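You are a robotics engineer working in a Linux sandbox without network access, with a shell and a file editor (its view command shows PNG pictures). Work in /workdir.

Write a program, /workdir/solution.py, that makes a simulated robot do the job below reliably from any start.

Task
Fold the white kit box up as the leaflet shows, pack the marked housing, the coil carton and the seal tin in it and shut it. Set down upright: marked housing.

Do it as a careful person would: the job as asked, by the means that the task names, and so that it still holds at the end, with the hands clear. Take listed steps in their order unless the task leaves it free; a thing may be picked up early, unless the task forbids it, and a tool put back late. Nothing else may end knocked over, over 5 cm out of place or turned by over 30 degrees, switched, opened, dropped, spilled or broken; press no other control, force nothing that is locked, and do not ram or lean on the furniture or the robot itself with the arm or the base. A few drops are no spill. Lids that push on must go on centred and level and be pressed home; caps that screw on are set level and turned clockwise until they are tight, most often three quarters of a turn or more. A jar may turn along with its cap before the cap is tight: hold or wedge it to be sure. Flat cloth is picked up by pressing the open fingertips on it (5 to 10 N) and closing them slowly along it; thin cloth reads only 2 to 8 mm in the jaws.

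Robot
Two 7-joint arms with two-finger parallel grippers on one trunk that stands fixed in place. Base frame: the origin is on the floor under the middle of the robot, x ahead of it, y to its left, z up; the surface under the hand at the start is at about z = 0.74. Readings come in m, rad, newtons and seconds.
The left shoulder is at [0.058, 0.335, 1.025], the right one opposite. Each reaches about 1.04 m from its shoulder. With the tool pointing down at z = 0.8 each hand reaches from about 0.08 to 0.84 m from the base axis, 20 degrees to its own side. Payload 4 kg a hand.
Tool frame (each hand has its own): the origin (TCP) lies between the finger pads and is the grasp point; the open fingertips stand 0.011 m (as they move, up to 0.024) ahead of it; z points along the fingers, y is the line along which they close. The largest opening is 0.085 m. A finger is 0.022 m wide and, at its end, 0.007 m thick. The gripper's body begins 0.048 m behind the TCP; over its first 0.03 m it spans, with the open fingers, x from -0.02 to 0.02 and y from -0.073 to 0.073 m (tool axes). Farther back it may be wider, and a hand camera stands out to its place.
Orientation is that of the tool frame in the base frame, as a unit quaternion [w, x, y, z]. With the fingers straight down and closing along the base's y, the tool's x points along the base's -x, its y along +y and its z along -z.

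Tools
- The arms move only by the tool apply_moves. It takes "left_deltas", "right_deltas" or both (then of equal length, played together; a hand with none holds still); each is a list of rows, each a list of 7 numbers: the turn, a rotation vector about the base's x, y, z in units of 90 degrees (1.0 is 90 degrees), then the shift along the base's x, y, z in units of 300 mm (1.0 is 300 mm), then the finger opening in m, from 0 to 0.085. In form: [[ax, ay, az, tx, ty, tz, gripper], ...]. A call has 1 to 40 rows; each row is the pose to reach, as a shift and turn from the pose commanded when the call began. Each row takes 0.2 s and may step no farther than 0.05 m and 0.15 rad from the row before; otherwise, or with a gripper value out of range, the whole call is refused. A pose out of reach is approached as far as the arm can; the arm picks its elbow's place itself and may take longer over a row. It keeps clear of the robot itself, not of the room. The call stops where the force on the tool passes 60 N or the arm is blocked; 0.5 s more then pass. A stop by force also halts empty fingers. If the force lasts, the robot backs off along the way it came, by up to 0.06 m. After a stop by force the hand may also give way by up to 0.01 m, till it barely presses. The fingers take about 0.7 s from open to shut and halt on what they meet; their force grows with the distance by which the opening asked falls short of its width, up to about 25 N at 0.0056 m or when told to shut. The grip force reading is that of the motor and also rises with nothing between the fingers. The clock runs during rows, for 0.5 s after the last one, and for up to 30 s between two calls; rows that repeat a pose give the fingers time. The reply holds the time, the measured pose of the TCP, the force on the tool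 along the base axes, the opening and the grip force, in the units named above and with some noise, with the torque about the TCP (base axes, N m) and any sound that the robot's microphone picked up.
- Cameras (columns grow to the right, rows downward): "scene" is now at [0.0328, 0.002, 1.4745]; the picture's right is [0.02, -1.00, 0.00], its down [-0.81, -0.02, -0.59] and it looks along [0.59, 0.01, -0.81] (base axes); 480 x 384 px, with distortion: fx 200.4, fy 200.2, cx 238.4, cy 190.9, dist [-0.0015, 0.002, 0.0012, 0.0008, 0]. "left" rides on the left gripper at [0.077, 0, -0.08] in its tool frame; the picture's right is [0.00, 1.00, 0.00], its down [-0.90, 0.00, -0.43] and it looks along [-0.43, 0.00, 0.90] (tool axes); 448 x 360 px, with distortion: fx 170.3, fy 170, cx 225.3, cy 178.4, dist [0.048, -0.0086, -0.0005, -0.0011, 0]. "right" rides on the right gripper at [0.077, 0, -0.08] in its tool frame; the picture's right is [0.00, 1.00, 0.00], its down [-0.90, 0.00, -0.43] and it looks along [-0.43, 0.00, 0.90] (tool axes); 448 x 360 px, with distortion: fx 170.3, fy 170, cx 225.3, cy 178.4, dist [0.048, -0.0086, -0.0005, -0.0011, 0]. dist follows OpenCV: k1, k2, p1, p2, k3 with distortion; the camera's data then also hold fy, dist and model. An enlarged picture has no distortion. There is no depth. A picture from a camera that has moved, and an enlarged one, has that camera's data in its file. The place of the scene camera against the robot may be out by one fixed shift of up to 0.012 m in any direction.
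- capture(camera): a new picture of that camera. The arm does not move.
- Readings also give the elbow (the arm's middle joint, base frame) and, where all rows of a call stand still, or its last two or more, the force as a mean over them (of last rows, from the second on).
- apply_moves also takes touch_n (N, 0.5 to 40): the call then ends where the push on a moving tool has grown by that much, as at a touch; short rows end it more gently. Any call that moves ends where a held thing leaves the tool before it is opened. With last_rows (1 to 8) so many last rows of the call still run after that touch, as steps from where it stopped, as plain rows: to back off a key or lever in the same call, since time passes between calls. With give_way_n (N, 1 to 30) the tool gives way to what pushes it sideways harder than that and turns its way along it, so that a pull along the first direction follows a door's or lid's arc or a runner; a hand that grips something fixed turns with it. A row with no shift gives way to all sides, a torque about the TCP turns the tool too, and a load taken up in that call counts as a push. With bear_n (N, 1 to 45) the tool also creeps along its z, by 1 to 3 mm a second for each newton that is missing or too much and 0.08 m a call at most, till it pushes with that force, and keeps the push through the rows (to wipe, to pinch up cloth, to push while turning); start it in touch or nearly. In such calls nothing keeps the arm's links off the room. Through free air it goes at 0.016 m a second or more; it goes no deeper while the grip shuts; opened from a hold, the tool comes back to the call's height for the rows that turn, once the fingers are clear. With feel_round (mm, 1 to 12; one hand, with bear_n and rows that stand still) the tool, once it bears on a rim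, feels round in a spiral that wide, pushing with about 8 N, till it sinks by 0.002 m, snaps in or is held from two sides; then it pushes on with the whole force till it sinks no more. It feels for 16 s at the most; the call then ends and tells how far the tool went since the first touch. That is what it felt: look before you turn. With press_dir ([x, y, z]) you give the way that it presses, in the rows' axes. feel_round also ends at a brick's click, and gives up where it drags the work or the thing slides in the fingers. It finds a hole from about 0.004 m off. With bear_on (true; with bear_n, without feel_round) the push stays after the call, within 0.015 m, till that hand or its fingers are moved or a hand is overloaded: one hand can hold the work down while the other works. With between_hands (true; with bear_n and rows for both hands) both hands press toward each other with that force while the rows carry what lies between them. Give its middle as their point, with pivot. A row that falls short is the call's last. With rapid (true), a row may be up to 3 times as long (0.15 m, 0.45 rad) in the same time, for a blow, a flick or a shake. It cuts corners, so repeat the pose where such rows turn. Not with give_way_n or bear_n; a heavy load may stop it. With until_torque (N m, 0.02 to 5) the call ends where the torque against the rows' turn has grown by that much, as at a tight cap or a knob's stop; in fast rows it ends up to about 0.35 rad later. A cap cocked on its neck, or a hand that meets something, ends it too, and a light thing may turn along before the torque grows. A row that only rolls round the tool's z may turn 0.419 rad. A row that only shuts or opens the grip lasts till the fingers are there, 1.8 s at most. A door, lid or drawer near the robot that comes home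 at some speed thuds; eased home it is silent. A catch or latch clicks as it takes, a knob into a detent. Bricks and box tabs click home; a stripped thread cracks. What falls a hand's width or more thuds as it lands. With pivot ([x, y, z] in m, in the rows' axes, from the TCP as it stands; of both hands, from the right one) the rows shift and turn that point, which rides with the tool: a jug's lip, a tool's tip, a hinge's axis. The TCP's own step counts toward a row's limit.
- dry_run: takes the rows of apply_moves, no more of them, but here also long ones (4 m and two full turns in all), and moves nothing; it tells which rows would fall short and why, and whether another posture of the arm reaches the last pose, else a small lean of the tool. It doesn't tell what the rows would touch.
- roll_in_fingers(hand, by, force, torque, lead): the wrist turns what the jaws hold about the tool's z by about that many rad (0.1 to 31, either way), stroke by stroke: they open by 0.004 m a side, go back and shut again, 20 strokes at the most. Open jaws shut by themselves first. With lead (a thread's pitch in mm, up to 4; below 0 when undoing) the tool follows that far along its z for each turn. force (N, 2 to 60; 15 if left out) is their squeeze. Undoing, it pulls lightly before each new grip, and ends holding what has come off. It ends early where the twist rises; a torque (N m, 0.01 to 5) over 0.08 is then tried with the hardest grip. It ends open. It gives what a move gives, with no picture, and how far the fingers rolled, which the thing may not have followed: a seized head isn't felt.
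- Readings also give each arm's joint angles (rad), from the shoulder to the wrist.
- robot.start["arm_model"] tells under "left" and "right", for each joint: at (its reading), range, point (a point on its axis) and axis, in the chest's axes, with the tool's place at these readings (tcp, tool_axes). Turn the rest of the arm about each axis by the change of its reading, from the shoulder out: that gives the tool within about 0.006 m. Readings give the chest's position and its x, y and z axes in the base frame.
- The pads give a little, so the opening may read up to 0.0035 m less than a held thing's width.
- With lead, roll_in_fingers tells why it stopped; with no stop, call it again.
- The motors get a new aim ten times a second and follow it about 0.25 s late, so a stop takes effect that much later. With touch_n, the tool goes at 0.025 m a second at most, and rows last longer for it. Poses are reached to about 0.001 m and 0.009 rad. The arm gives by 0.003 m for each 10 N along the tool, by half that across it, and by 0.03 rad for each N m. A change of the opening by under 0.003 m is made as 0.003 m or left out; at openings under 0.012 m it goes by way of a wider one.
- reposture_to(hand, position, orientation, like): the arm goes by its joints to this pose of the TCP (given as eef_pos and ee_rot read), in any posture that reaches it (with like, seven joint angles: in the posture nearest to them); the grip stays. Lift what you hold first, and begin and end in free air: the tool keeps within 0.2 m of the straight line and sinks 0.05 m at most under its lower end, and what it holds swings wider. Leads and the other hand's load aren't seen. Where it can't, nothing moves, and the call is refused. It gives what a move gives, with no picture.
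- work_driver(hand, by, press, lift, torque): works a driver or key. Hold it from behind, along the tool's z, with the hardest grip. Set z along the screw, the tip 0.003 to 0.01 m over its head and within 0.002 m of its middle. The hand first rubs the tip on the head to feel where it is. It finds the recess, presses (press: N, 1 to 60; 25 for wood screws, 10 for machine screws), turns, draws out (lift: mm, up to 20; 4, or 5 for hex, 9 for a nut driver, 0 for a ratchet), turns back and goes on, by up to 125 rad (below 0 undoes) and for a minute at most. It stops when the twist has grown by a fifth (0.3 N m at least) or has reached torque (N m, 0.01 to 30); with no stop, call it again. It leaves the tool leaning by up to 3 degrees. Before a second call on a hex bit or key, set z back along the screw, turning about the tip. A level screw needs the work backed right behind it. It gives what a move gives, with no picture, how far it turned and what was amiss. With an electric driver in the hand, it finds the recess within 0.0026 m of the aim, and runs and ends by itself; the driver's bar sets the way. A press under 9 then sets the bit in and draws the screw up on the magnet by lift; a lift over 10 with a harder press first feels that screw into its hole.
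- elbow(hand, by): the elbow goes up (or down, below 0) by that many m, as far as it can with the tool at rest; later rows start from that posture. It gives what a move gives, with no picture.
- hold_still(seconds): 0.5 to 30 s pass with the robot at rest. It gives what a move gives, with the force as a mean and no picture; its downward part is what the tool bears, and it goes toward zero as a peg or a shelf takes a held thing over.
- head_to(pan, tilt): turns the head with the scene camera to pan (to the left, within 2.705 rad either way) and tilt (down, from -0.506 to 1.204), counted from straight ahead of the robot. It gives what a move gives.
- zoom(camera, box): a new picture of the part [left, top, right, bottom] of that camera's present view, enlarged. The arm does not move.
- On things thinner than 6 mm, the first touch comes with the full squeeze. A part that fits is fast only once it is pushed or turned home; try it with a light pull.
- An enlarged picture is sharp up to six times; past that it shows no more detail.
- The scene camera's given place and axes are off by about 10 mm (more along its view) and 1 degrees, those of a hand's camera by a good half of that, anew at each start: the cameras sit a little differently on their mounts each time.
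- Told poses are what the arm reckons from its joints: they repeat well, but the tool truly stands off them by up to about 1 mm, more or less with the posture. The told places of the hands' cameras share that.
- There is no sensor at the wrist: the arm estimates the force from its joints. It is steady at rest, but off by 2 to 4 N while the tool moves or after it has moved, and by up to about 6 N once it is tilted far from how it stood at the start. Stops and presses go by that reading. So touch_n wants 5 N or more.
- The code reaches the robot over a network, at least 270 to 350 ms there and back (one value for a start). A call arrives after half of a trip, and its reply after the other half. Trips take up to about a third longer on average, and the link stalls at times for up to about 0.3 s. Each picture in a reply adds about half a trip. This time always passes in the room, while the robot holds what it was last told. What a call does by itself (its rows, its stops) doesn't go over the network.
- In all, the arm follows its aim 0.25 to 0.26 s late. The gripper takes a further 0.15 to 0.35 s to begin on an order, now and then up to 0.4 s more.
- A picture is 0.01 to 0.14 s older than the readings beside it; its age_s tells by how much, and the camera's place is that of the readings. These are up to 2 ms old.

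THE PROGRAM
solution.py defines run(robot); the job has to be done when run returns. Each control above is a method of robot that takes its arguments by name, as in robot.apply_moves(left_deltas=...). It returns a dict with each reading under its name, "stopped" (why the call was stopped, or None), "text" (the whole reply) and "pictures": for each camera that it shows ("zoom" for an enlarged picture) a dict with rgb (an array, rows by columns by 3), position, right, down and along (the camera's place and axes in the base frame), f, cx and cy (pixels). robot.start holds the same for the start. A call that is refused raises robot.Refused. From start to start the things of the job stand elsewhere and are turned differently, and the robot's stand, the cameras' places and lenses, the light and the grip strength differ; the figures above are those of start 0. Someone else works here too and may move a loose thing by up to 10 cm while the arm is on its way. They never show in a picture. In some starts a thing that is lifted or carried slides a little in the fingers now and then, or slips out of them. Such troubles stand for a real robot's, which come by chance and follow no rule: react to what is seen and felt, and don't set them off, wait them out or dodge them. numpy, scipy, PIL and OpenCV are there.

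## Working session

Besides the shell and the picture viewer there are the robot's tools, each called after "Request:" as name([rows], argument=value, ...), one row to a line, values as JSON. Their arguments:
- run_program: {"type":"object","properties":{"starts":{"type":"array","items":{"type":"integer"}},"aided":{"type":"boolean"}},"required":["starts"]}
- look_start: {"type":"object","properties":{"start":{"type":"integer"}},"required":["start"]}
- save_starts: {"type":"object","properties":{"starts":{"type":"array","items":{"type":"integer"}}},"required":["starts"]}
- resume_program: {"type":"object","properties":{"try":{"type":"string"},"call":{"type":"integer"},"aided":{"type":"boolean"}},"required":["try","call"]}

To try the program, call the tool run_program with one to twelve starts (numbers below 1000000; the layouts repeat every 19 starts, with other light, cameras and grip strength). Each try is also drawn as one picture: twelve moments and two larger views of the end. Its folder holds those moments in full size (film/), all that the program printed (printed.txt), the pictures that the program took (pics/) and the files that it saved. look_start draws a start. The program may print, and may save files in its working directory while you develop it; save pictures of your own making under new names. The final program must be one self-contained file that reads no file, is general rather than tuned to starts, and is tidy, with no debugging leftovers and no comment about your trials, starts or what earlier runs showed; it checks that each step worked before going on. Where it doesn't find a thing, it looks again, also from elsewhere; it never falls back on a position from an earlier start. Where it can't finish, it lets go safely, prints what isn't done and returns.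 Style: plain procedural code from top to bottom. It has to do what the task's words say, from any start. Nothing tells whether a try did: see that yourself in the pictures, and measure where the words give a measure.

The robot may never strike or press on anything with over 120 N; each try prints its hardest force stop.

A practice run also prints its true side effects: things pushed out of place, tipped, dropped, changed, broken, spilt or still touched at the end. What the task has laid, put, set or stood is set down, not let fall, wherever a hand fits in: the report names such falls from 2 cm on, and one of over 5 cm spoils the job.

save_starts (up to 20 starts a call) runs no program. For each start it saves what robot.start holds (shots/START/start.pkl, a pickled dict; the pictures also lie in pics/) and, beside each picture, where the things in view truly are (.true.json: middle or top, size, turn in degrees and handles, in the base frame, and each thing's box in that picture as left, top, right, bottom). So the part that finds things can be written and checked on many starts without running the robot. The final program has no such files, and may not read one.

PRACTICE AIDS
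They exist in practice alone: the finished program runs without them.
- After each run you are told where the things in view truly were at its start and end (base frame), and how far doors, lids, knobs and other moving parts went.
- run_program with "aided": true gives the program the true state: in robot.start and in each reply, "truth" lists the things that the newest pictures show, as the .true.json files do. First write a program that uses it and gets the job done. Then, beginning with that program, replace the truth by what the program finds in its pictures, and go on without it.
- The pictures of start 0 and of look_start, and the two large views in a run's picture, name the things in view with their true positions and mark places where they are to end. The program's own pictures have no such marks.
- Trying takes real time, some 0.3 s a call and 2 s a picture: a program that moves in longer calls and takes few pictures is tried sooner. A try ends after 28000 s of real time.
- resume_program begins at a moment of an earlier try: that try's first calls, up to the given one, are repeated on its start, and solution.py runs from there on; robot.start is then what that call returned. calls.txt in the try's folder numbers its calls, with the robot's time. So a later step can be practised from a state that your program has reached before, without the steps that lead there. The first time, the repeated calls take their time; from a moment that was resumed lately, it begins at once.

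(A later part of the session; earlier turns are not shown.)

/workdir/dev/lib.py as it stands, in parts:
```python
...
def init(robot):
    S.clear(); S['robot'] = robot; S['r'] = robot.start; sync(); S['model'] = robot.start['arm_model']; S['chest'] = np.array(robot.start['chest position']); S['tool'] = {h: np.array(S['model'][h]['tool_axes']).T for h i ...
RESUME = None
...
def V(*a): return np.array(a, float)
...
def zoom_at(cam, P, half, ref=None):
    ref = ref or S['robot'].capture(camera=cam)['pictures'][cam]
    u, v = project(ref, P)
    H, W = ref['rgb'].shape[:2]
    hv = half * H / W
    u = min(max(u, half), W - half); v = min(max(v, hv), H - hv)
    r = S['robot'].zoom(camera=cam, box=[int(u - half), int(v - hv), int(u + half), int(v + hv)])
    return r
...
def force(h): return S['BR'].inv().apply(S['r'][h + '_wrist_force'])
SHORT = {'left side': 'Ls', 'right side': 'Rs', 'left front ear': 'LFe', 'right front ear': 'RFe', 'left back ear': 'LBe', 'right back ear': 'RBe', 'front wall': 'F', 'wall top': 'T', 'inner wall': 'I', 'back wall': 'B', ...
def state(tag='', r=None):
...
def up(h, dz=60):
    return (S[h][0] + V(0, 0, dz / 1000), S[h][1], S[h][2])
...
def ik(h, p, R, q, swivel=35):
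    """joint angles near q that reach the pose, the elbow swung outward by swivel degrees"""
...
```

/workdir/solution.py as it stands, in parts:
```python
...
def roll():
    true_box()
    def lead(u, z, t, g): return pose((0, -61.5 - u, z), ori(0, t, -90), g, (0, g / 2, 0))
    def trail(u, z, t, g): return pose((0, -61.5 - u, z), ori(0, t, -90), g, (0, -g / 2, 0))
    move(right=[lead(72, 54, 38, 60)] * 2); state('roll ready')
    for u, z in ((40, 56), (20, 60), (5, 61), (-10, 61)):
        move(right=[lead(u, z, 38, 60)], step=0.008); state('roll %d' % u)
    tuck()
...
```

```bash
cd /workdir; python3 - <<'E'
import sys; sys.path.insert(0,'/workdir/dev')
from lib import *
import pickle
class R: start=pickle.load(open('/workdir/shots/12/start.pkl','rb'))
init(R)
print(ik('left',V(.40,.45,1.0),down(40),[-0.44,0.59,-1.19,1.39,0.55,1.52,2.42],25))
print(ik('right',V(.40,-.38,1.0),down(40),[-0.09,0.33,-0.74,1.46,0.22,1.44,2.48],25))
E
cat > dev/p1_motion.py <<'E'
"""Folds the white kit box up as its leaflet shows, packs it and shuts it.

Lengths are in mm, angles in degrees and forces in N. The box frame has its origin on the table
under the middle of the box's floor, y toward the lid and z up.
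"""
import re

import cv2
import numpy as np
from scipy.spatial.transform import Rotation as Rot

HANDS = ('left', 'right')
PARK = {'left': (400, 450, 1000), 'right': (400, -380, 1000)}
POSTURE = {'left': (-1.35, 0.41, -1.43, 1.77, 0.42, 1.29, 2.35), 'right': (-1.25, 0.38, -1.46, 1.83, 0.39, 1.26, 2.24)}
CARD = 3.0

# What is known so far: the robot, its last reply, the hands' aims, the box's place and its folds.
S = {}


class Snag(Exception):
    """A step did not go as it should."""


# ---------------------------------------------------------------- poses

def vec(*values):
    return np.array(values, float)


def cs(angle):
    return np.cos(np.radians(angle)), np.sin(np.radians(angle))


def wrap(angle):
    return (angle + 180) % 360 - 180


def about_z(angle):
    return Rot.from_euler('z', angle, degrees=True)


def to_base(points, place=None):
    x, y, yaw = S['place'] if place is None else place
    return about_z(yaw).apply(points) + (x, y, S['table'])


def to_box(points):
    x, y, yaw = S['place']
    return about_z(-yaw).apply(np.asarray(points) - (x, y, S['table']))


def reach_of_tips(gap):
    """How far the fingertips stand ahead of the TCP."""
    return np.sqrt(57.5 ** 2 - (gap / 2 - 5.5) ** 2) - 34.3


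def down(yaw=0, lean=0, toward=0):
    """The tool pointing down, turned by yaw, its body leaning toward a direction in the plane."""
    c, s = cs(toward)
    return Rot.from_rotvec(lean * vec(-s, c, 0), degrees=True) * about_z(yaw) * Rot.from_euler('y', 180, degrees=True)


def base_pose(point, turn, gap=0, offset=(0, 0, 0)):
    """The pose that brings a point of the tool (offset from between the fingertips) to a point of the base frame."""
    return np.asarray(point) - turn.apply(vec(*offset) + (0, 0, reach_of_tips(gap))), turn, gap


def pose(point, turn, gap=0, offset=(0, 0, 0)):
    """The same with point and turn given in the box frame."""
    return base_pose(to_base(vec(*point)), about_z(S['place'][2]) * turn, gap, offset)


def shifted(hand, by):
    """The hand's present aim, shifted along the box's axes."""
    point, turn, gap = S[hand]
    return point + about_z(S['place'][2]).apply(vec(*by)), turn, gap


def measured(hand):
    reply = S['reply']
    w, x, y, z = reply[hand + '_ee_rot']
    gap = float(np.clip(1000 * reply[hand + '_gripper_width'], 0, 85))
    return 1000 * vec(*reply[hand + '_eef_pos']), Rot.from_quat([x, y, z, w]), gap


def tips(hand):
    """Where the middle between the fingertips is, in the base frame."""
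    point, turn, gap = measured(hand)
    return point + turn.apply([0, 0, reach_of_tips(gap)])


def bearing(hand):
    """The upward force on the hand."""
    return S['reply'][hand + '_wrist_force'][2]


# ---------------------------------------------------------------- moving

def cut_into_rows(paths, step):
    """Equally long lists of poses for the hands, no two neighbours farther apart than a row may go."""
    rows = {hand: [S[hand]] for hand in paths}
    for i in range(max(map(len, paths.values()))):
        legs = {hand: (rows[hand][-1], path[min(i, len(path) - 1)]) for hand, path in paths.items()}
        count = max(max(np.linalg.norm(b[0] - a[0]) / step, (b[1] * a[1].inv()).magnitude() / 0.13) for a, b in legs.values())
        count = max(1, int(np.ceil(count - 1e-6)))
        for hand, (a, b) in legs.items():
            turn = (b[1] * a[1].inv()).as_rotvec()
            for share in np.arange(1, count + 1) / count:
                rows[hand].append((a[0] + share * (b[0] - a[0]), Rot.from_rotvec(share * turn) * a[1], b[2]))
    return {hand: rows[hand][1:] for hand in rows}


def as_deltas(hand, rows):
    start, start_turn, _ = S[hand]
    return [np.r_[(turn * start_turn.inv()).as_rotvec() / (np.pi / 2), (point - start) / 300, gap / 1000].tolist()
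            for point, turn, gap in rows]


def move(step=35, touch=None, **paths):
    """Takes one hand or both through a pose or a list of poses. With touch, tells whether it ended at a touch."""
    rows = cut_into_rows({hand: path if isinstance(path, list) else [path] for hand, path in paths.items()}, step)
    options = {'touch_n': touch} if touch else {}
    while any(rows.values()):
        count = sum(np.cumprod([all((rows[hand][i][1] * S[hand][1].inv()).magnitude() < 2.8 for hand in rows)
                                for i in range(min(40, max(map(len, rows.values()))))]))
        deltas = {hand + '_deltas': as_deltas(hand, rows[hand][:count]) for hand in rows}
        reply = S['reply'] = S['robot'].apply_moves(**deltas, **options)
        S['heard'] += str(reply.get('heard', ''))
        stop = reply['stopped'] or ''
        short = [hand for hand in rows if hand + ' hand out of reach' in reply['text']]
        if not stop and not short:
            for hand in rows:
                S[hand], rows[hand] = rows[hand][count - 1], rows[hand][count:]
            continue
        aims = {hand: S[hand] for hand in HANDS}
        for hand in HANDS if stop else rows:
            S[hand] = (*measured(hand)[:2], aims[hand][2])
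        if 'held thing left' in stop:
            # Card that slides off a finger ends a call too, and both hands' aims are then set anew.
            done = int(re.search(r'row (\d+)', stop).group(1)) - 1
            rows = cut_into_rows({hand: rows[hand][done:] if hand in rows else [aims[hand]] for hand in HANDS}, step)
        elif touch and 'as was asked' in stop:
            return True
        else:
            raise Snag(stop or 'the %s hand does not reach' % short[0])
    return False


def wait(seconds):
    S['reply'] = S['robot'].hold_still(seconds=seconds)


def raised(hand, height):
    """The hand's present aim, moved straight up until its fingertips are at least that high over the table."""
    point, turn, gap = S[hand]
    now = (point + turn.apply([0, 0, reach_of_tips(gap)]))[2] - S['table']
    return point + (0, 0, max(0, height - now)), turn, gap


def park():
    """Both hands up and out of the head's view of the table."""
    move(**{hand: [raised(hand, 110), (vec(*PARK[hand]), down(40), 85)] for hand in HANDS})


def get_ready():
    """Parks the arms in a posture that leaves the wrists room to turn, and turns the head to the table."""
    park()
    for hand in HANDS:
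        if np.abs(vec(*S['reply'][hand + '_joint angles']) - POSTURE[hand]).max() > 1.2:
            x, y, z, w = S[hand][1].as_quat()
            S['reply'] = S['robot'].reposture_to(hand=hand, position=(S[hand][0] / 1000).tolist(),
                                                 orientation=[w, x, y, z], like=list(POSTURE[hand]))
    S['robot'].head_to(pan=0.12, tilt=1.03)
    S['head'] = camera_of(S['robot'].capture(camera='scene')['pictures']['scene'], 'scene')

E
cat > dev/p2_vision.py <<'E'

# ---------------------------------------------------------------- the box's shape

def box_panels():
    """Each panel's parent, a point on its crease, the way it points away from that, and its outline on the flat blank."""
    def mirrored(*half):
        return list(half) + [(-x, y) for x, y in reversed(half)]

    panels = {
        'floor': (None, (0, 0), (0, 1), mirrored((81.5, -61.5), (81.5, 61.5))),
        'front wall': ('floor', (0, -61.5), (0, -1), mirrored((81.5, -61.5), (81.5, -104.5))),
        'wall top': ('front wall', (0, -104.5), (0, -1), mirrored((81.5, -104.5), (81.5, -111.3))),
        'inner wall': ('wall top', (0, -111.3), (0, -1), mirrored(
            (77.5, -111.3), (74.5, -151), (61, -151), (60, -153.5), (28, -153.5), (27, -151))),
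        'back wall': ('floor', (0, 61.5), (0, 1), mirrored((80.7, 61.5), (80.7, 104.6))),
        'lid': ('back wall', (0, 104.6), (0, 1), mirrored((77.3, 104.6), (77.3, 217.8))),
        'flap': ('lid', (0, 217.8), (0, 1), mirrored((71.5, 217.8), (60.5, 251.8))),
    }
    for sx in (-1, 1):
        def sided(*points):
            return [(sx * x, y) for x, y in points]

        panels['side', sx] = ('floor', (sx * 81.5, 0), (sx, 0), sided((81.5, -58.3), (123.3, -58.3), (123.3, 58.3), (81.5, 58.3)))
        panels['wing', sx] = ('lid', (sx * 77.3, 0), (sx, 0), sided(
            (77.3, 110), (88, 116), (98, 125), (106, 136), (111.3, 148), (111.3, 197), (77.3, 210)))
        for sy, end in ((-1, 112.3), (1, 107.7)):
            panels['ear', sx, sy] = (('side', sx), (0, sy * 58.3), (0, sy), sided(
                (83.7, sy * 58.3), (122, sy * 58.3), (122, sy * 93), (112, sy * end), (83.7, sy * end)))
    return panels


def cut_edges(name):
    """For each edge of a panel: is it bare cut card (dark), and not a crease (white)?"""
    outline = np.array(PANELS[name][3])
    middles = (outline + np.roll(outline, -1, 0)) / 2
    creases = [(at, way) for other, (parent, at, way, _) in PANELS.items() if parent and name in (other, parent)]
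    return np.all([np.abs((middles - at) @ way) > 0.1 for at, way in creases], 0)


PANELS = box_panels()
CUT = {name: cut_edges(name) for name in PANELS}


def folded(folds):
    """The under and upper face of each panel in the box frame, for the given fold angles."""
    frames, faces = {None: (np.eye(3), np.zeros(3))}, {}
    for name, (parent, at, way, outline) in PANELS.items():
        turn, shift = frames[parent]
        if folds.get(name):
            fold = cv2.Rodrigues(np.radians(folds[name]) * vec(way[1], -way[0], 0))[0]
            crease = vec(*at, CARD / 2)
            turn, shift = turn @ fold, shift + turn @ (crease - fold @ crease)
        frames[name] = turn, shift
        under = np.array(outline) @ turn[:, :2].T + shift
        faces[name] = under, under + CARD * turn[:, 2]
    return faces


# ---------------------------------------------------------------- pictures

def camera_of(picture, name):
    return {'name': name, 'rgb': picture['rgb'], 'at': 1000 * vec(*picture['position']), 'f': picture['f'],
            'axes': np.array([picture['right'], picture['down'], picture['along']], float),
            'centre': vec(picture['cx'], picture['cy'])}


def project(view, points, error=None):
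    """Pixels of base-frame points, allowing for the camera's mounting error (shift, turn)."""
    error = S['error'][view['name']] if error is None else error
    seen = (np.asarray(points) - view['at']) @ view['axes'].T - error[:3]
    seen = seen @ cv2.Rodrigues(np.radians(error[3:]))[0]
    return view['f'] * seen[..., :2] / np.maximum(seen[..., 2:], 20) + view['centre']


def ramp(values, low, high):
    return np.clip((values - low) / (high - low), 0, 1)


def colours(rgb):
    """The picture balanced so that the white card reads 1, and the table's colour in it."""
    image = cv2.GaussianBlur(rgb.astype(np.float32), (0, 0), 0.6) + 1
    pixels = image[::3, ::3].reshape(-1, 3)
    warmth = pixels[:, 0] / (pixels[:, 2] + 10)
    wood = np.median(pixels[warmth >= np.percentile(warmth, 80)], 0)
    bright = pixels[pixels.min(1) >= min(1.9 * wood[2], np.percentile(pixels.min(1), 98))]
    card = np.median(bright[bright[:, 1] >= np.median(bright[:, 1])], 0)
    return image / card, wood / card


def whiteness(image, wood):
    """1 on white card, also in shade; 0 on the table, on cut edges and on coloured things."""
    grey = wood.min() / wood.max()
    pale = (image.min(2) / image.max(2) - grey) / (1 - grey)
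    return (ramp(pale, 0.3, 0.85) * ramp(image.min(2), 0.8 * wood.min(), 1.2 * wood.min())).astype(np.float32)


def clear_of_robot(view):
    """1 where neither arm stands in the picture."""
    def corners(x, y, z):
        return np.array([(i, j, k) for i in x for j in y for k in z], float)

    clear = np.ones(view['rgb'].shape[:2], np.uint8)
    for hand in HANDS:
        point, turn, gap = measured(hand)
        parts = [np.r_[corners((-16, 16), (side * (gap / 2 - 4), side * (gap / 2 + 16)), [reach_of_tips(gap) + 4]),
                       corners((-22, 22), (0, side * (gap / 4 + 56)), [-45, -80])] for side in (-1, 1)]
        if hand != view['name']:
            parts += [corners((-44, 44), (-46, 46), (-55, -160)), corners((0, 102), (-22, 22), (-62, -112)),
                      corners((0, 92), (-54, 54), (-140, -200)), corners((-50, 50), (-50, 50), (-140, -360))]
        parts = [point + turn.apply(part) for part in parts]
        if hand != view['name']:
            cube = corners(*[(-52, 52)] * 3)
            parts.append(np.r_[cube + point + turn.apply([0, 0, -310]), cube + 1000 * vec(*S['reply'][hand + '_elbow'])])
        for part in parts:
            if ((part - view['at']) @ view['axes'][2]).min() > 0:
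                cv2.fillConvexPoly(clear, cv2.convexHull(project(view, part).astype(np.int32)), 0)
    return clear.astype(np.float32)


def take(name, frame):
    """An enlarged picture with the maps that the searches need."""
    reply = S['reply'] = S['robot'].zoom(camera=name, box=[int(edge) for edge in frame])
    view = camera_of(reply['pictures']['zoom'], name)
    view['image'], view['wood'] = colours(view['rgb'])
    view['white'] = whiteness(view['image'], view['wood'])
    view['clear'] = clear_of_robot(view)
    return view


def head_view(points):
    """The head's picture of a group of base-frame points."""
    size = vec(*S['head']['rgb'].shape[1::-1])
    pixels = project(S['head'], points)
    half = size * np.clip((np.ptp(pixels, axis=0) / size).max(), 1 / 6, 1) / 2
    middle = np.clip((pixels.min(0) + pixels.max(0)) / 2, half, size - half)
    return take('scene', np.r_[middle - half, middle + half])


# ---------------------------------------------------------------- finding the box

def drawn(view, place, folds, error=None):
    """The whiteness that the box would have in a view."""
    height, width = view['white'].shape
    canvas = np.zeros((2 * height, 2 * width), np.uint8)
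    c, s = cs(place[2])
    turn, shift = np.array([[c, s, 0], [-s, c, 0], [0, 0, 1]]), vec(place[0], place[1], S['table'])
    eye = (view['at'] - shift) @ turn.T
    faces = folded(folds)
    for name in sorted(faces, key=lambda n: (faces[n][0][:, 2].max() > 8, -np.linalg.norm(faces[n][0].mean(0) - eye))):
        under, upper = faces[name]
        far, near = (under, upper) if (eye - under[0]) @ (upper[0] - under[0]) > 0 else (upper, under)
        far, near = np.round(32 * project(view, np.array([far, near]) @ turn + shift, error) + 8).astype(np.int32)
        for i, cut in enumerate(CUT[name]):
            j = (i + 1) % len(near)
            cv2.fillConvexPoly(canvas, np.array([near[i], near[j], far[j], far[i]]), 0 if cut else 255, shift=4)
        cv2.fillPoly(canvas, [near], 255, shift=4)
    return cv2.resize(canvas, (width, height), interpolation=cv2.INTER_AREA).astype(np.float32) / 255


def mismatch(view, place, folds, blur, error=None):
    """The picture less the drawn box, blurred by so many pixels and thinned out to match."""
    difference = cv2.GaussianBlur(view['clear'] * (view['white'] - drawn(view, place, folds, error)), (0, 0), blur)
    return difference[::int(blur), ::int(blur)].ravel()


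def adjust(misfit, values, scales, spreads, blurs):
    """Damped least squares, coarse to fine. misfit(values, blur) is made small; spreads tie the values to their start."""
    start, values = vec(*values), vec(*values)
    for blur in blurs:
        steps = np.diag(scales) * np.sqrt(blur)
        slopes = np.array([(misfit(values + step, blur) - misfit(values - step, blur)) / (2 * step.sum()) for step in steps])
        used = np.abs(slopes).max(0) > 0
        slopes = slopes[:, used].astype(float)
        for _ in range(4):
            rest = misfit(values, blur)[used]
            weighted = slopes / (1 + (rest / 0.3) ** 2)
            tie = 0.3 / np.square(spreads)
            values -= np.linalg.solve(weighted @ slopes.T + np.diag(tie), weighted @ rest + tie * (values - start))
    return values


def agreement(view, place, folds):
    """How well the drawn box's edges show in the picture (1 at best), and the share of them that is in clear view."""
    def edges(image):
        return cv2.GaussianBlur(image, (0, 0), 1.5) - cv2.GaussianBlur(image, (0, 0), 4)

    expected = edges(drawn(view, place, folds))
    clear = cv2.erode(view['clear'], np.ones((7, 7)))
    in_view = (clear * expected ** 2).sum() + 1e-6
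    return (clear * expected * edges(view['white'])).sum() / in_view, in_view / ((expected ** 2).sum() + 1e-6)


GRID = np.stack(np.mgrid[60:940:4, -440:700:4], -1).astype(float)


def from_above(view, image, height=0):
    """An image of a view, laid out on GRID at a height over the table."""
    pixels = project(view, np.dstack([GRID, np.full(GRID.shape[:2], S['table'] + height)])).astype(np.float32)
    return cv2.remap(image, pixels[..., 0], pixels[..., 1], cv2.INTER_LINEAR)


def search_table(view, yaws):
    """The place anywhere on the table where the box fits the picture best."""
    seen = from_above(view, view['clear'] * (2 * view['white'] - 1))
    row, column, half = 95, 140, 75
    best = []
    for yaw in yaws:
        shape = from_above(view, drawn(view, (*GRID[row, column], yaw), S['folds']))
        shape = shape[row - half:row + half + 1, column - half:column + half + 1]
        pattern = 3 * shape - 2 * cv2.dilate(shape, np.ones((13, 13)))
        score = cv2.filter2D(seen, -1, pattern, borderType=cv2.BORDER_CONSTANT)
        best.append((score.max(), *GRID[np.unravel_index(score.argmax(), score.shape)], yaw))
    return vec(*max(best)[1:])


def fit_box(view, place, free=()):
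    """The box's place and the angles of the free folds, fitted to a view."""
    def folds(values):
        return {**S['folds'], **dict(zip(free, values[3:]))}

    values = adjust(lambda v, blur: mismatch(view, v[:3], folds(v), blur),
                    [*place] + [S['folds'].get(name, 0) for name in free],
                    [0.7, 0.7, 0.4] + [1.5] * len(free), [30, 30, 15] + [6] * len(free), (8, 3, 1.5))
    return values[:3], folds(values)


def table_view():
    return head_view([(x, y, S['table']) for x in (170, 840) for y in (-330, 560)])


def box_view():
    points = np.concatenate([upper for _, upper in folded(S['folds']).values()])
    return head_view(to_base(np.r_[points + (25, 25, 0), points - (25, 25, 0)]))


def find_box(yaws):
    """Looks for the box all over the table and keeps its place."""
    for _ in range(3):
        view = table_view()
        place, _ = fit_box(view, search_table(view, yaws))
        quality, share = agreement(view, place, S['folds'])
        if quality > 0.55 and share > 0.3:
            S['place'] = place
            return view
        park()
    raise Snag('the box is not to be seen')


# ---------------------------------------------------------------- laying the blank out

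def calibrate():
    """Measures how the cameras sit on their mounts, from pictures of the flat blank."""
    stations = {'left': [(-70, 150, 0), (-70, -10, 0), (50, 70, 165)],
                'right': [(-70, -30, 0), (-70, 110, 0), (50, 30, 165), (0, -90, 90)]}
    views = []
    for hand in HANDS:
        for x, y, yaw in stations[hand]:
            move(**{hand: [(S[hand][0], down(90), 85)] * (abs(yaw) > 120) + [pose((x, y, 170), down(yaw), 85)]})
            wait(0.5)
            views.append(take(hand, (56, 0, 392, 270)))
        move(**{hand: (vec(*PARK[hand]), down(40), 85)})
    views.append(box_view())
    names = ['left', 'right', 'scene']

    def misfit(values, blur):
        errors = dict(zip(names, values[3:].reshape(3, 6)))
        return np.concatenate([mismatch(view, values[:3], {}, blur, errors[view['name']]) for view in views])

    values = adjust(misfit, np.r_[S['place'], np.zeros(18)], [0.7, 0.7, 0.4] + ([0.7] * 3 + [0.1] * 3) * 3,
                    [30, 30, 10] + ([6] * 3 + [0.6] * 3) * 2 + [12] * 3 + [1.2] * 3, (12, 5, 2, 1.5))
    S['place'], S['error'] = values[:3], dict(zip(names, values[3:].reshape(3, 6)))
    return views

E
cat > dev/p9_run.py <<'E'

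def begin(robot):
    S.clear()
    S.update(robot=robot, reply=robot.start, heard='', table=740.0, folds={},
             error={name: np.zeros(6) for name in ('scene', *HANDS)})
    for hand in HANDS:
        S[hand] = measured(hand)

E
cat > dev/dbg.py <<'E'

# ======================================================== practice wrapper
import pickle, time, traceback
np.set_printoptions(precision=1, suppress=True, linewidth=200)
LOG = []; D = {'n': 0, 'truth': {}, 'saves': {}}
def log(*a):
    LOG.append(' '.join(str(x) for x in a)); open('log.txt', 'w').write('\n'.join(LOG) + '\n')
NAMES = {'left side': ('side', -1), 'right side': ('side', 1), 'left front ear': ('ear', -1, -1), 'right front ear': ('ear', 1, -1), 'left back ear': ('ear', -1, 1), 'right back ear': ('ear', 1, 1), 'front wall': 'front wall', 'wall top': 'wall top', 'inner wall': 'inner wall', 'back wall': 'back wall', 'lid': 'lid', 'lid flap': 'flap', 'left lid wing': ('wing', -1), 'right lid wing': ('wing', 1)}
SHORT = dict(zip(NAMES.values(), 'Ls Rs LFe RFe LBe RBe F T I B Lid Fl Lw Rw'.split()))
PIV = {'left side': (-81.5, 0), 'right side': (81.5, 0), 'front wall': (0, -61.5), 'back wall': (0, 61.5)}
def true_state(r=None):
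    T = {t['name']: t for t in (r or S['reply']).get('truth', [])}
    folds = {NAMES[n[14:]]: t['now'] for n, t in T.items() if n[14:] in NAMES}
    if 'white kit box' not in T: return None, folds, T
    b = T['white kit box']; A = [(0, 0)]; B = [b['centre'][:2]]
    for n, p in PIV.items():
        if 'white kit box ' + n in T: A.append(p); B.append(T['white kit box ' + n]['pivot'][:2])
    A = np.array(A, float); B = 1000 * np.array(B); yaw = b['yaw']
    if len(A) > 2:
        a = (A - A.mean(0)) @ [1, 1j]; c = (B - B.mean(0)) @ [1, 1j]
        yaw += wrap(np.degrees(np.angle((c * a.conj()).sum())) - yaw) * 0.5
    xy = B.mean(0) - about_z(yaw).apply([*A.mean(0), 0])[:2]
    return vec(*xy, yaw), folds, T
def ftxt(f): return ' '.join('%s=%.0f' % (SHORT[k], f[k]) for k in SHORT if k in f and abs(f[k]) > 0.6)
def state(tag=''):
    p, f, T = true_state(); r = S['reply']
    if 'place' not in S: return
    h = ' '.join('%s %s F%s g%.0f' % (k[0].upper(), ','.join('%.0f' % v for v in to_box(tips(k))), ','.join('%.0f' % v for v in about_z(-S['place'][2]).apply(r[k + '_wrist_force'])), measured(k)[2]) for k in HANDS)
    log('  %s t%.0f' % (tag, r['t']), ftxt(f), '' if p is None else 'off %.1f,%.1f,%.1f' % (*to_box([*p[:2], 0])[:2], wrap(p[2] - S['place'][2])), '|', h)
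_take = take
def take(name, frame):
    v = _take(name, frame); D['n'] += 1
    keep = {k: v[k] for k in ('name', 'rgb', 'at', 'f', 'axes', 'centre')}
    rep = {k: x for k, x in S['reply'].items() if k not in ('pictures', 'text')}
    pickle.dump({'view': keep, 'reply': rep, 'S': {k: x for k, x in S.items() if k not in ('robot', 'reply', 'head')}}, open('v%03d.pkl' % D['n'], 'wb'))
    return v
def checkpoint(tag):
    D['saves'][tag] = (S['reply']['t'], pickle.dumps({k: ({**x, 'rgb': np.zeros(x['rgb'].shape[:2] + (0,))} if k == 'head' else x) for k, x in S.items() if k not in ('robot', 'reply')}))
    pickle.dump(D['saves'], open('saves.pkl', 'wb'))
E
cat > dev/mk.py <<'E'
#!/usr/bin/env python3
"""mk.py 'code of run' [run-number checkpoint]: builds solution.py for an experiment"""
import sys, glob, pickle
src = ''.join(open(f).read() for f in sorted(glob.glob('/workdir/dev/p[0-9]*.py')))
open('/workdir/dev/core.py', 'w').write(src)
if len(sys.argv) == 1:
    open('/workdir/solution.py', 'w').write(src); sys.exit()
src += open('/workdir/dev/dbg.py').read()
open('/workdir/dev/full.py', 'w').write(src)
res = ''
if len(sys.argv) > 2:
    d = glob.glob('/workdir/runs/%03d_*' % int(sys.argv[2]))[0]
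    t, blob = pickle.load(open(d + '/saves.pkl', 'rb'))[sys.argv[3]]
    calls = [l.split()[0] for l in open(d + '/calls.txt') if l.split()[0].isdigit() and abs(float(l.split()[1]) - t) < 0.11]
    res = 'S.update(pickle.loads(%r))' % blob
    print(d, t, 'call', calls)
src += '''
def run(robot):
    begin(robot); %s
    try:
%s
    except Exception as e: log('ERR', traceback.format_exc()[-600:])
    log('end t%%.0f cpu %%.0f' %% (S['reply']['t'], time.process_time()))
''' % (res, '\n'.join('        ' + l for l in sys.argv[1].split('\n')))
open('/workdir/solution.py', 'w').write(src)
E
python3 dev/mk.py "get_ready(); log(vec(*S['reply']['left_joint angles']), vec(*S['reply']['right_joint angles'])); find_box(range(-180,180,10)); state('found'); calibrate(); state('cal'); log(S['error'])"
cat > dev/t1.py <<'E'
import sys,time; sys.path.insert(0,'/workdir/dev')
from full import *
import json
for s in range(19):
    class R: start=pickle.load(open(f'shots/{s}/start.pkl','rb'))
    begin(R); v=camera_of(R.start['pictures']['scene'],'scene')
    v['image'],v['wood']=colours(v['rgb']); v['white']=whiteness(v['image'],v['wood']); v['clear']=clear_of_robot(v)
    t=time.time(); p0=search_table(v,range(-180,180,10)); p,_=fit_box(v,p0)
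    tp=true_state({'truth':json.load(open(f'shots/{s}/pics/000_scene.true.json'))['things']})[0]
    print(s,p0,p-tp,np.array(agreement(v,p,{}))*100,'%.1f'%(time.time()-t),v['wood']*100)
E
python3 dev/t1.py
```

```text
(array([-1.2015,  0.3792, -1.1523,  1.7934,  0.3696,  1.2112,  2.3853]), np.float64(1.965504113916716e-06))
(array([-1.093 ,  0.3616, -1.2367,  1.8395,  0.3663,  1.2023, -2.7034]), np.float64(2.732319541456956e-05))
0 [ 572.   64. -150.] [13.8 -6.5  1.8] [82.  98.2] 0.5 [75.1 54.9 39.5]
1 [340.  68. -10.] [ 4.6 -7.2 -0.2] [ 89.8 100. ] 0.5 [68.1 49.7 38.9]
2 [424. 232. -10.] [22.7  7.6 -0.7] [ 82. 100.] 0.4 [59.1 48.9 38. ]
3 [500. 168.  60.] [-1.3  7.6  0. ] [ 97.6 100. ] 0.5 [69.3 49.  38.2]
4 [468. 156.  10.] [-13.4   0.2   0.5] [ 95.9 100. ] 0.5 [54.1 45.  34.5]
5 [ 492.   44. -130.] [-7.3  1.   1. ] [83.8 72.3] 0.5 [59.2 48.9 36.6]
6 [384. 188.  40.] [-17.7  -3.3  -1.2] [ 96.7 100. ] 0.4 [58.  47.4 35.4]
7 [396. 200.  20.] [ 7.2 -7.9 -0.3] [ 97. 100.] 0.5 [65.7 56.7 46.6]
8 [372. 168. 170.] [-13.2   1.2   0.2] [ 64.5 100. ] 0.5 [57.9 48.1 37.1]
9 [448. 268. -10.] [-9.6 10.7  0.6] [ 97.2 100. ] 0.4 [58.  47.9 36.6]
10 [404. 144.   0.] [ 2.9 12.1 -0.9] [ 84.7 100. ] 0.6 [55.6 46.1 35.5]
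11 [576. 188. 170.] [-19.9 -10.7   0.3] [94.4 95.4] 0.5 [66.8 51.9 37.8]
12 [488. 144.   0.] [ 30.  -11.   -0.5] [ 89.6 100. ] 0.4 [59.7 49.2 37.8]
13 [416. 164.  20.] [13.7 12.4 -0.3] [ 79.7 100. ] 0.5 [58.3 48.7 38. ]
14 [360. 140. -10.] [-1.9  1.6 -0.4] [ 93.6 100. ] 0.6 [57.4 47.  35.4]
15 [512. 136. -20.] [ 9.4 -8.1 -0.7] [ 86.1 100. ] 0.4 [69.9 50.5 36.2]
16 [396. 180.  20.] [ 5.6 -0.8 -0.2] [ 93.6 100. ] 0.4 [57.7 46.4 34.5]
17 [432.  76.  20.] [-5.6 -5.8  0.5] [ 96.3 100. ] 0.4 [53.9 44.3 33.8]
18 [468. 188. -10.] [  9.1 -11.7  -0.7] [ 93.7 100. ] 0.5 [54.1 44.9 34.5]
```

```bash
cd /workdir; cat > dev/t2.py <<'E'
import sys,time; sys.path.insert(0,'/workdir/dev')
from full import *
import json
T=[]
for s in range(19):
    st=pickle.load(open(f'shots/{s}/start.pkl','rb'))
    out=[]
    im,wood=colours(st['pictures']['scene']['rgb'])
    for n in ('marked housing','coil carton','seal tin'):
        t=[t for t in json.load(open(f'shots/{s}/pics/000_scene.true.json'))['things'] if t['name']==n]
        if not t: continue
        l,tp,r,b=t[0]['box']; px=im[tp:b,l:r].reshape(-1,3)
        k={'m':px[:,2]/px[:,1],'c':px[:,0]/px[:,2],'s':px[:,1]/px[:,0]}[n[0]]
        out.append(np.median(px[k>np.percentile(k,70)],0)*100)
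        t=[t for t in json.load(open(f'shots/{s}/pics/000_right.true.json'))['things'] if t['name']==n]
        if t and len(T)<24:
            l,tp,r,b=t[0]['box']; cx,cy=(l+r)//2,(tp+b)//2
            c=st['pictures']['right']['rgb'][max(0,cy-24):cy+24,max(0,cx-24):cx+24,::-1]
            if c.size: T.append(cv2.resize(c,(192,192),interpolation=cv2.INTER_CUBIC))
    print(s,wood*100,*out)
cv2.imwrite('pics/a.png',np.vstack([np.hstack(T[i:i+8]) for i in (0,8,16)]))
E
python3 dev/t2.py
```

```text
0 [75.1 54.9 39.5] [34.7 23.8 42.9] [81.9 42.4 17. ] [33.5 51.8 37.6]
1 [68.1 49.7 38.9] [30.8 20.7 36. ] [70.8 37.6 15.8] [25.7 50.9 33.7]Traceback (most recent call last):
  File "/workdir/dev/t2.py", line 17, in <module>
    l,tp,r,b=t[0]['box']; cx,cy=(l+r)//2,(tp+b)//2
             ~~~~^^^^^^^
KeyError: 'box'
```

View /workdir/pics/a.png

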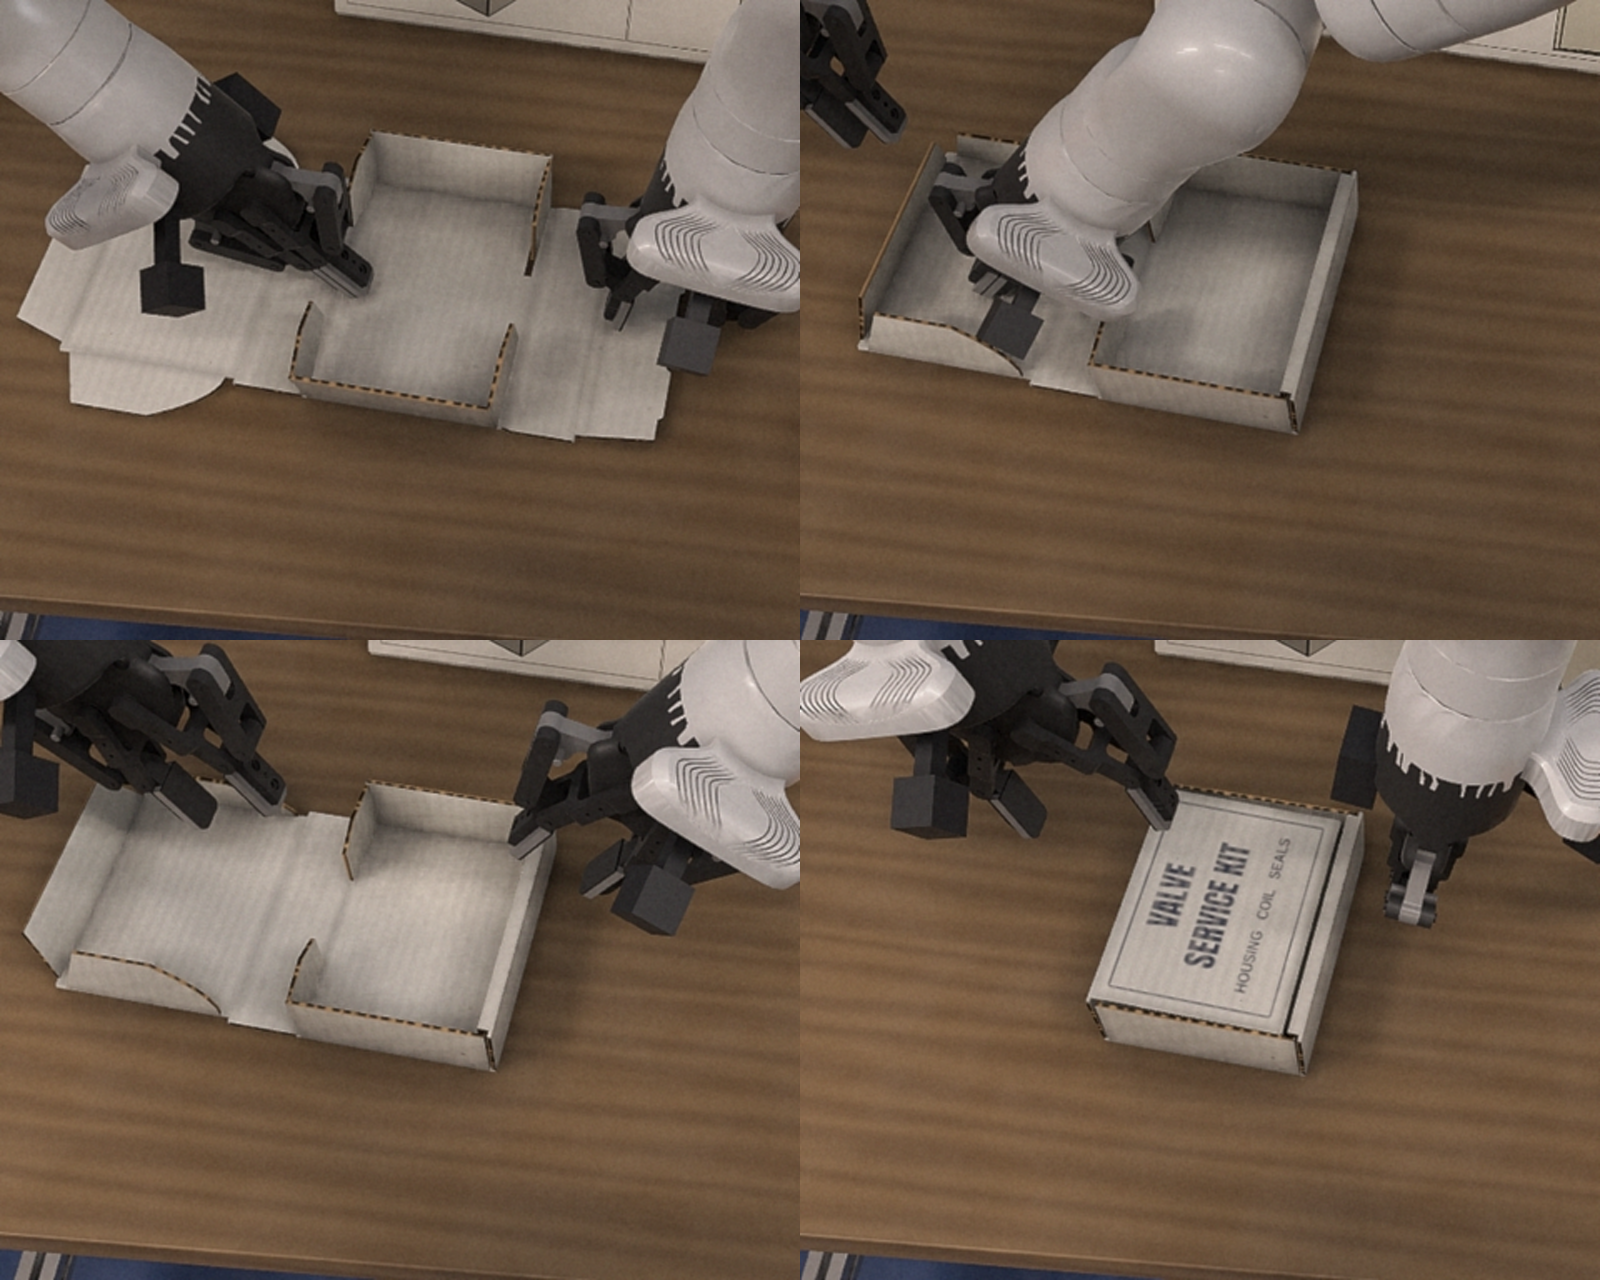

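```bash
cd /workdir; sed -i "s/if t\['name'\]==n\]/if t['name']==n and 'box' in t]/" dev/t2.py; python3 dev/t2.py
```

```text
0 [75.1 54.9 39.5] [34.7 23.8 42.9] [81.9 42.4 17. ] [33.5 51.8 37.6]
1 [68.1 49.7 38.9] [30.8 20.7 36. ] [70.8 37.6 15.8] [25.7 50.9 33.7]
2 [59.1 48.9 38. ] [30.6 19.3 37.6] [86.5 46.5 17.9] [23.5 49.6 32.5]
3 [69.3 49.  38.2] [30.2 18.8 36.3] [75.8 39.2 13.7] [30.8 55.4 38.5]
4 [54.1 45.  34.5] [30.3 20.4 36.9] [80.7 42.7 16.7] [29.1 60.2 39.8]
5 [59.2 48.9 36.6] [30.2 19.8 33.1] [82.3 43.5 20. ] [30.1 54.8 37.4]
6 [58.  47.4 35.4] [26.4 16.  32.3] [84.9 43.4 17. ] [25.8 54.2 35.5]
7 [65.7 56.7 46.6] [28.7 19.1 35.9] [82.  45.4 19.6] [25.4 45.3 32.2]
8 [57.9 48.1 37.1] [32.4 21.6 40.6] [83.1 45.9 19.6] [25.2 53.2 36.1]
9 [58.  47.9 36.6] [30.2 19.8 38.7] [80.8 41.5 15.8] [29.4 55.6 37.4]
10 [55.6 46.1 35.5] [32.2 21.2 42.8] [80.6 42.6 16.9] [20.2 49.9 29.9]
11 [66.8 51.9 37.8] [27.  14.8 31.5] [92.5 51.9 20.8] [29.6 50.4 34.2]
12 [59.7 49.2 37.8] [27.6 17.2 33.9] [82.6 44.2 18.8] [27.6 51.  34.5]
13 [58.3 48.7 38. ] [25.1 16.6 31.4] [82.  45.9 20. ] [24.6 48.  33.2]
14 [57.4 47.  35.4] [30.7 20.  37.1] [96.6 54.1 23.2] [30.  55.8 37.8]
15 [69.9 50.5 36.2] [30.8 20.6 37.1] [78.6 40.2 16.1] [28.8 49.9 35.5]
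16 [57.7 46.4 34.5] [31.  18.1 35.6] [99.  52.8 19.5] [26.4 54.8 36.5]
17 [53.9 44.3 33.8] [25.5 15.4 34.2] [90.  47.5 16.1] [21.4 53.2 31.6]
18 [54.1 44.9 34.5] [27.6 17.5 34.3] [91.6 49.6 20.5] [28.  53.9 36. ]
```

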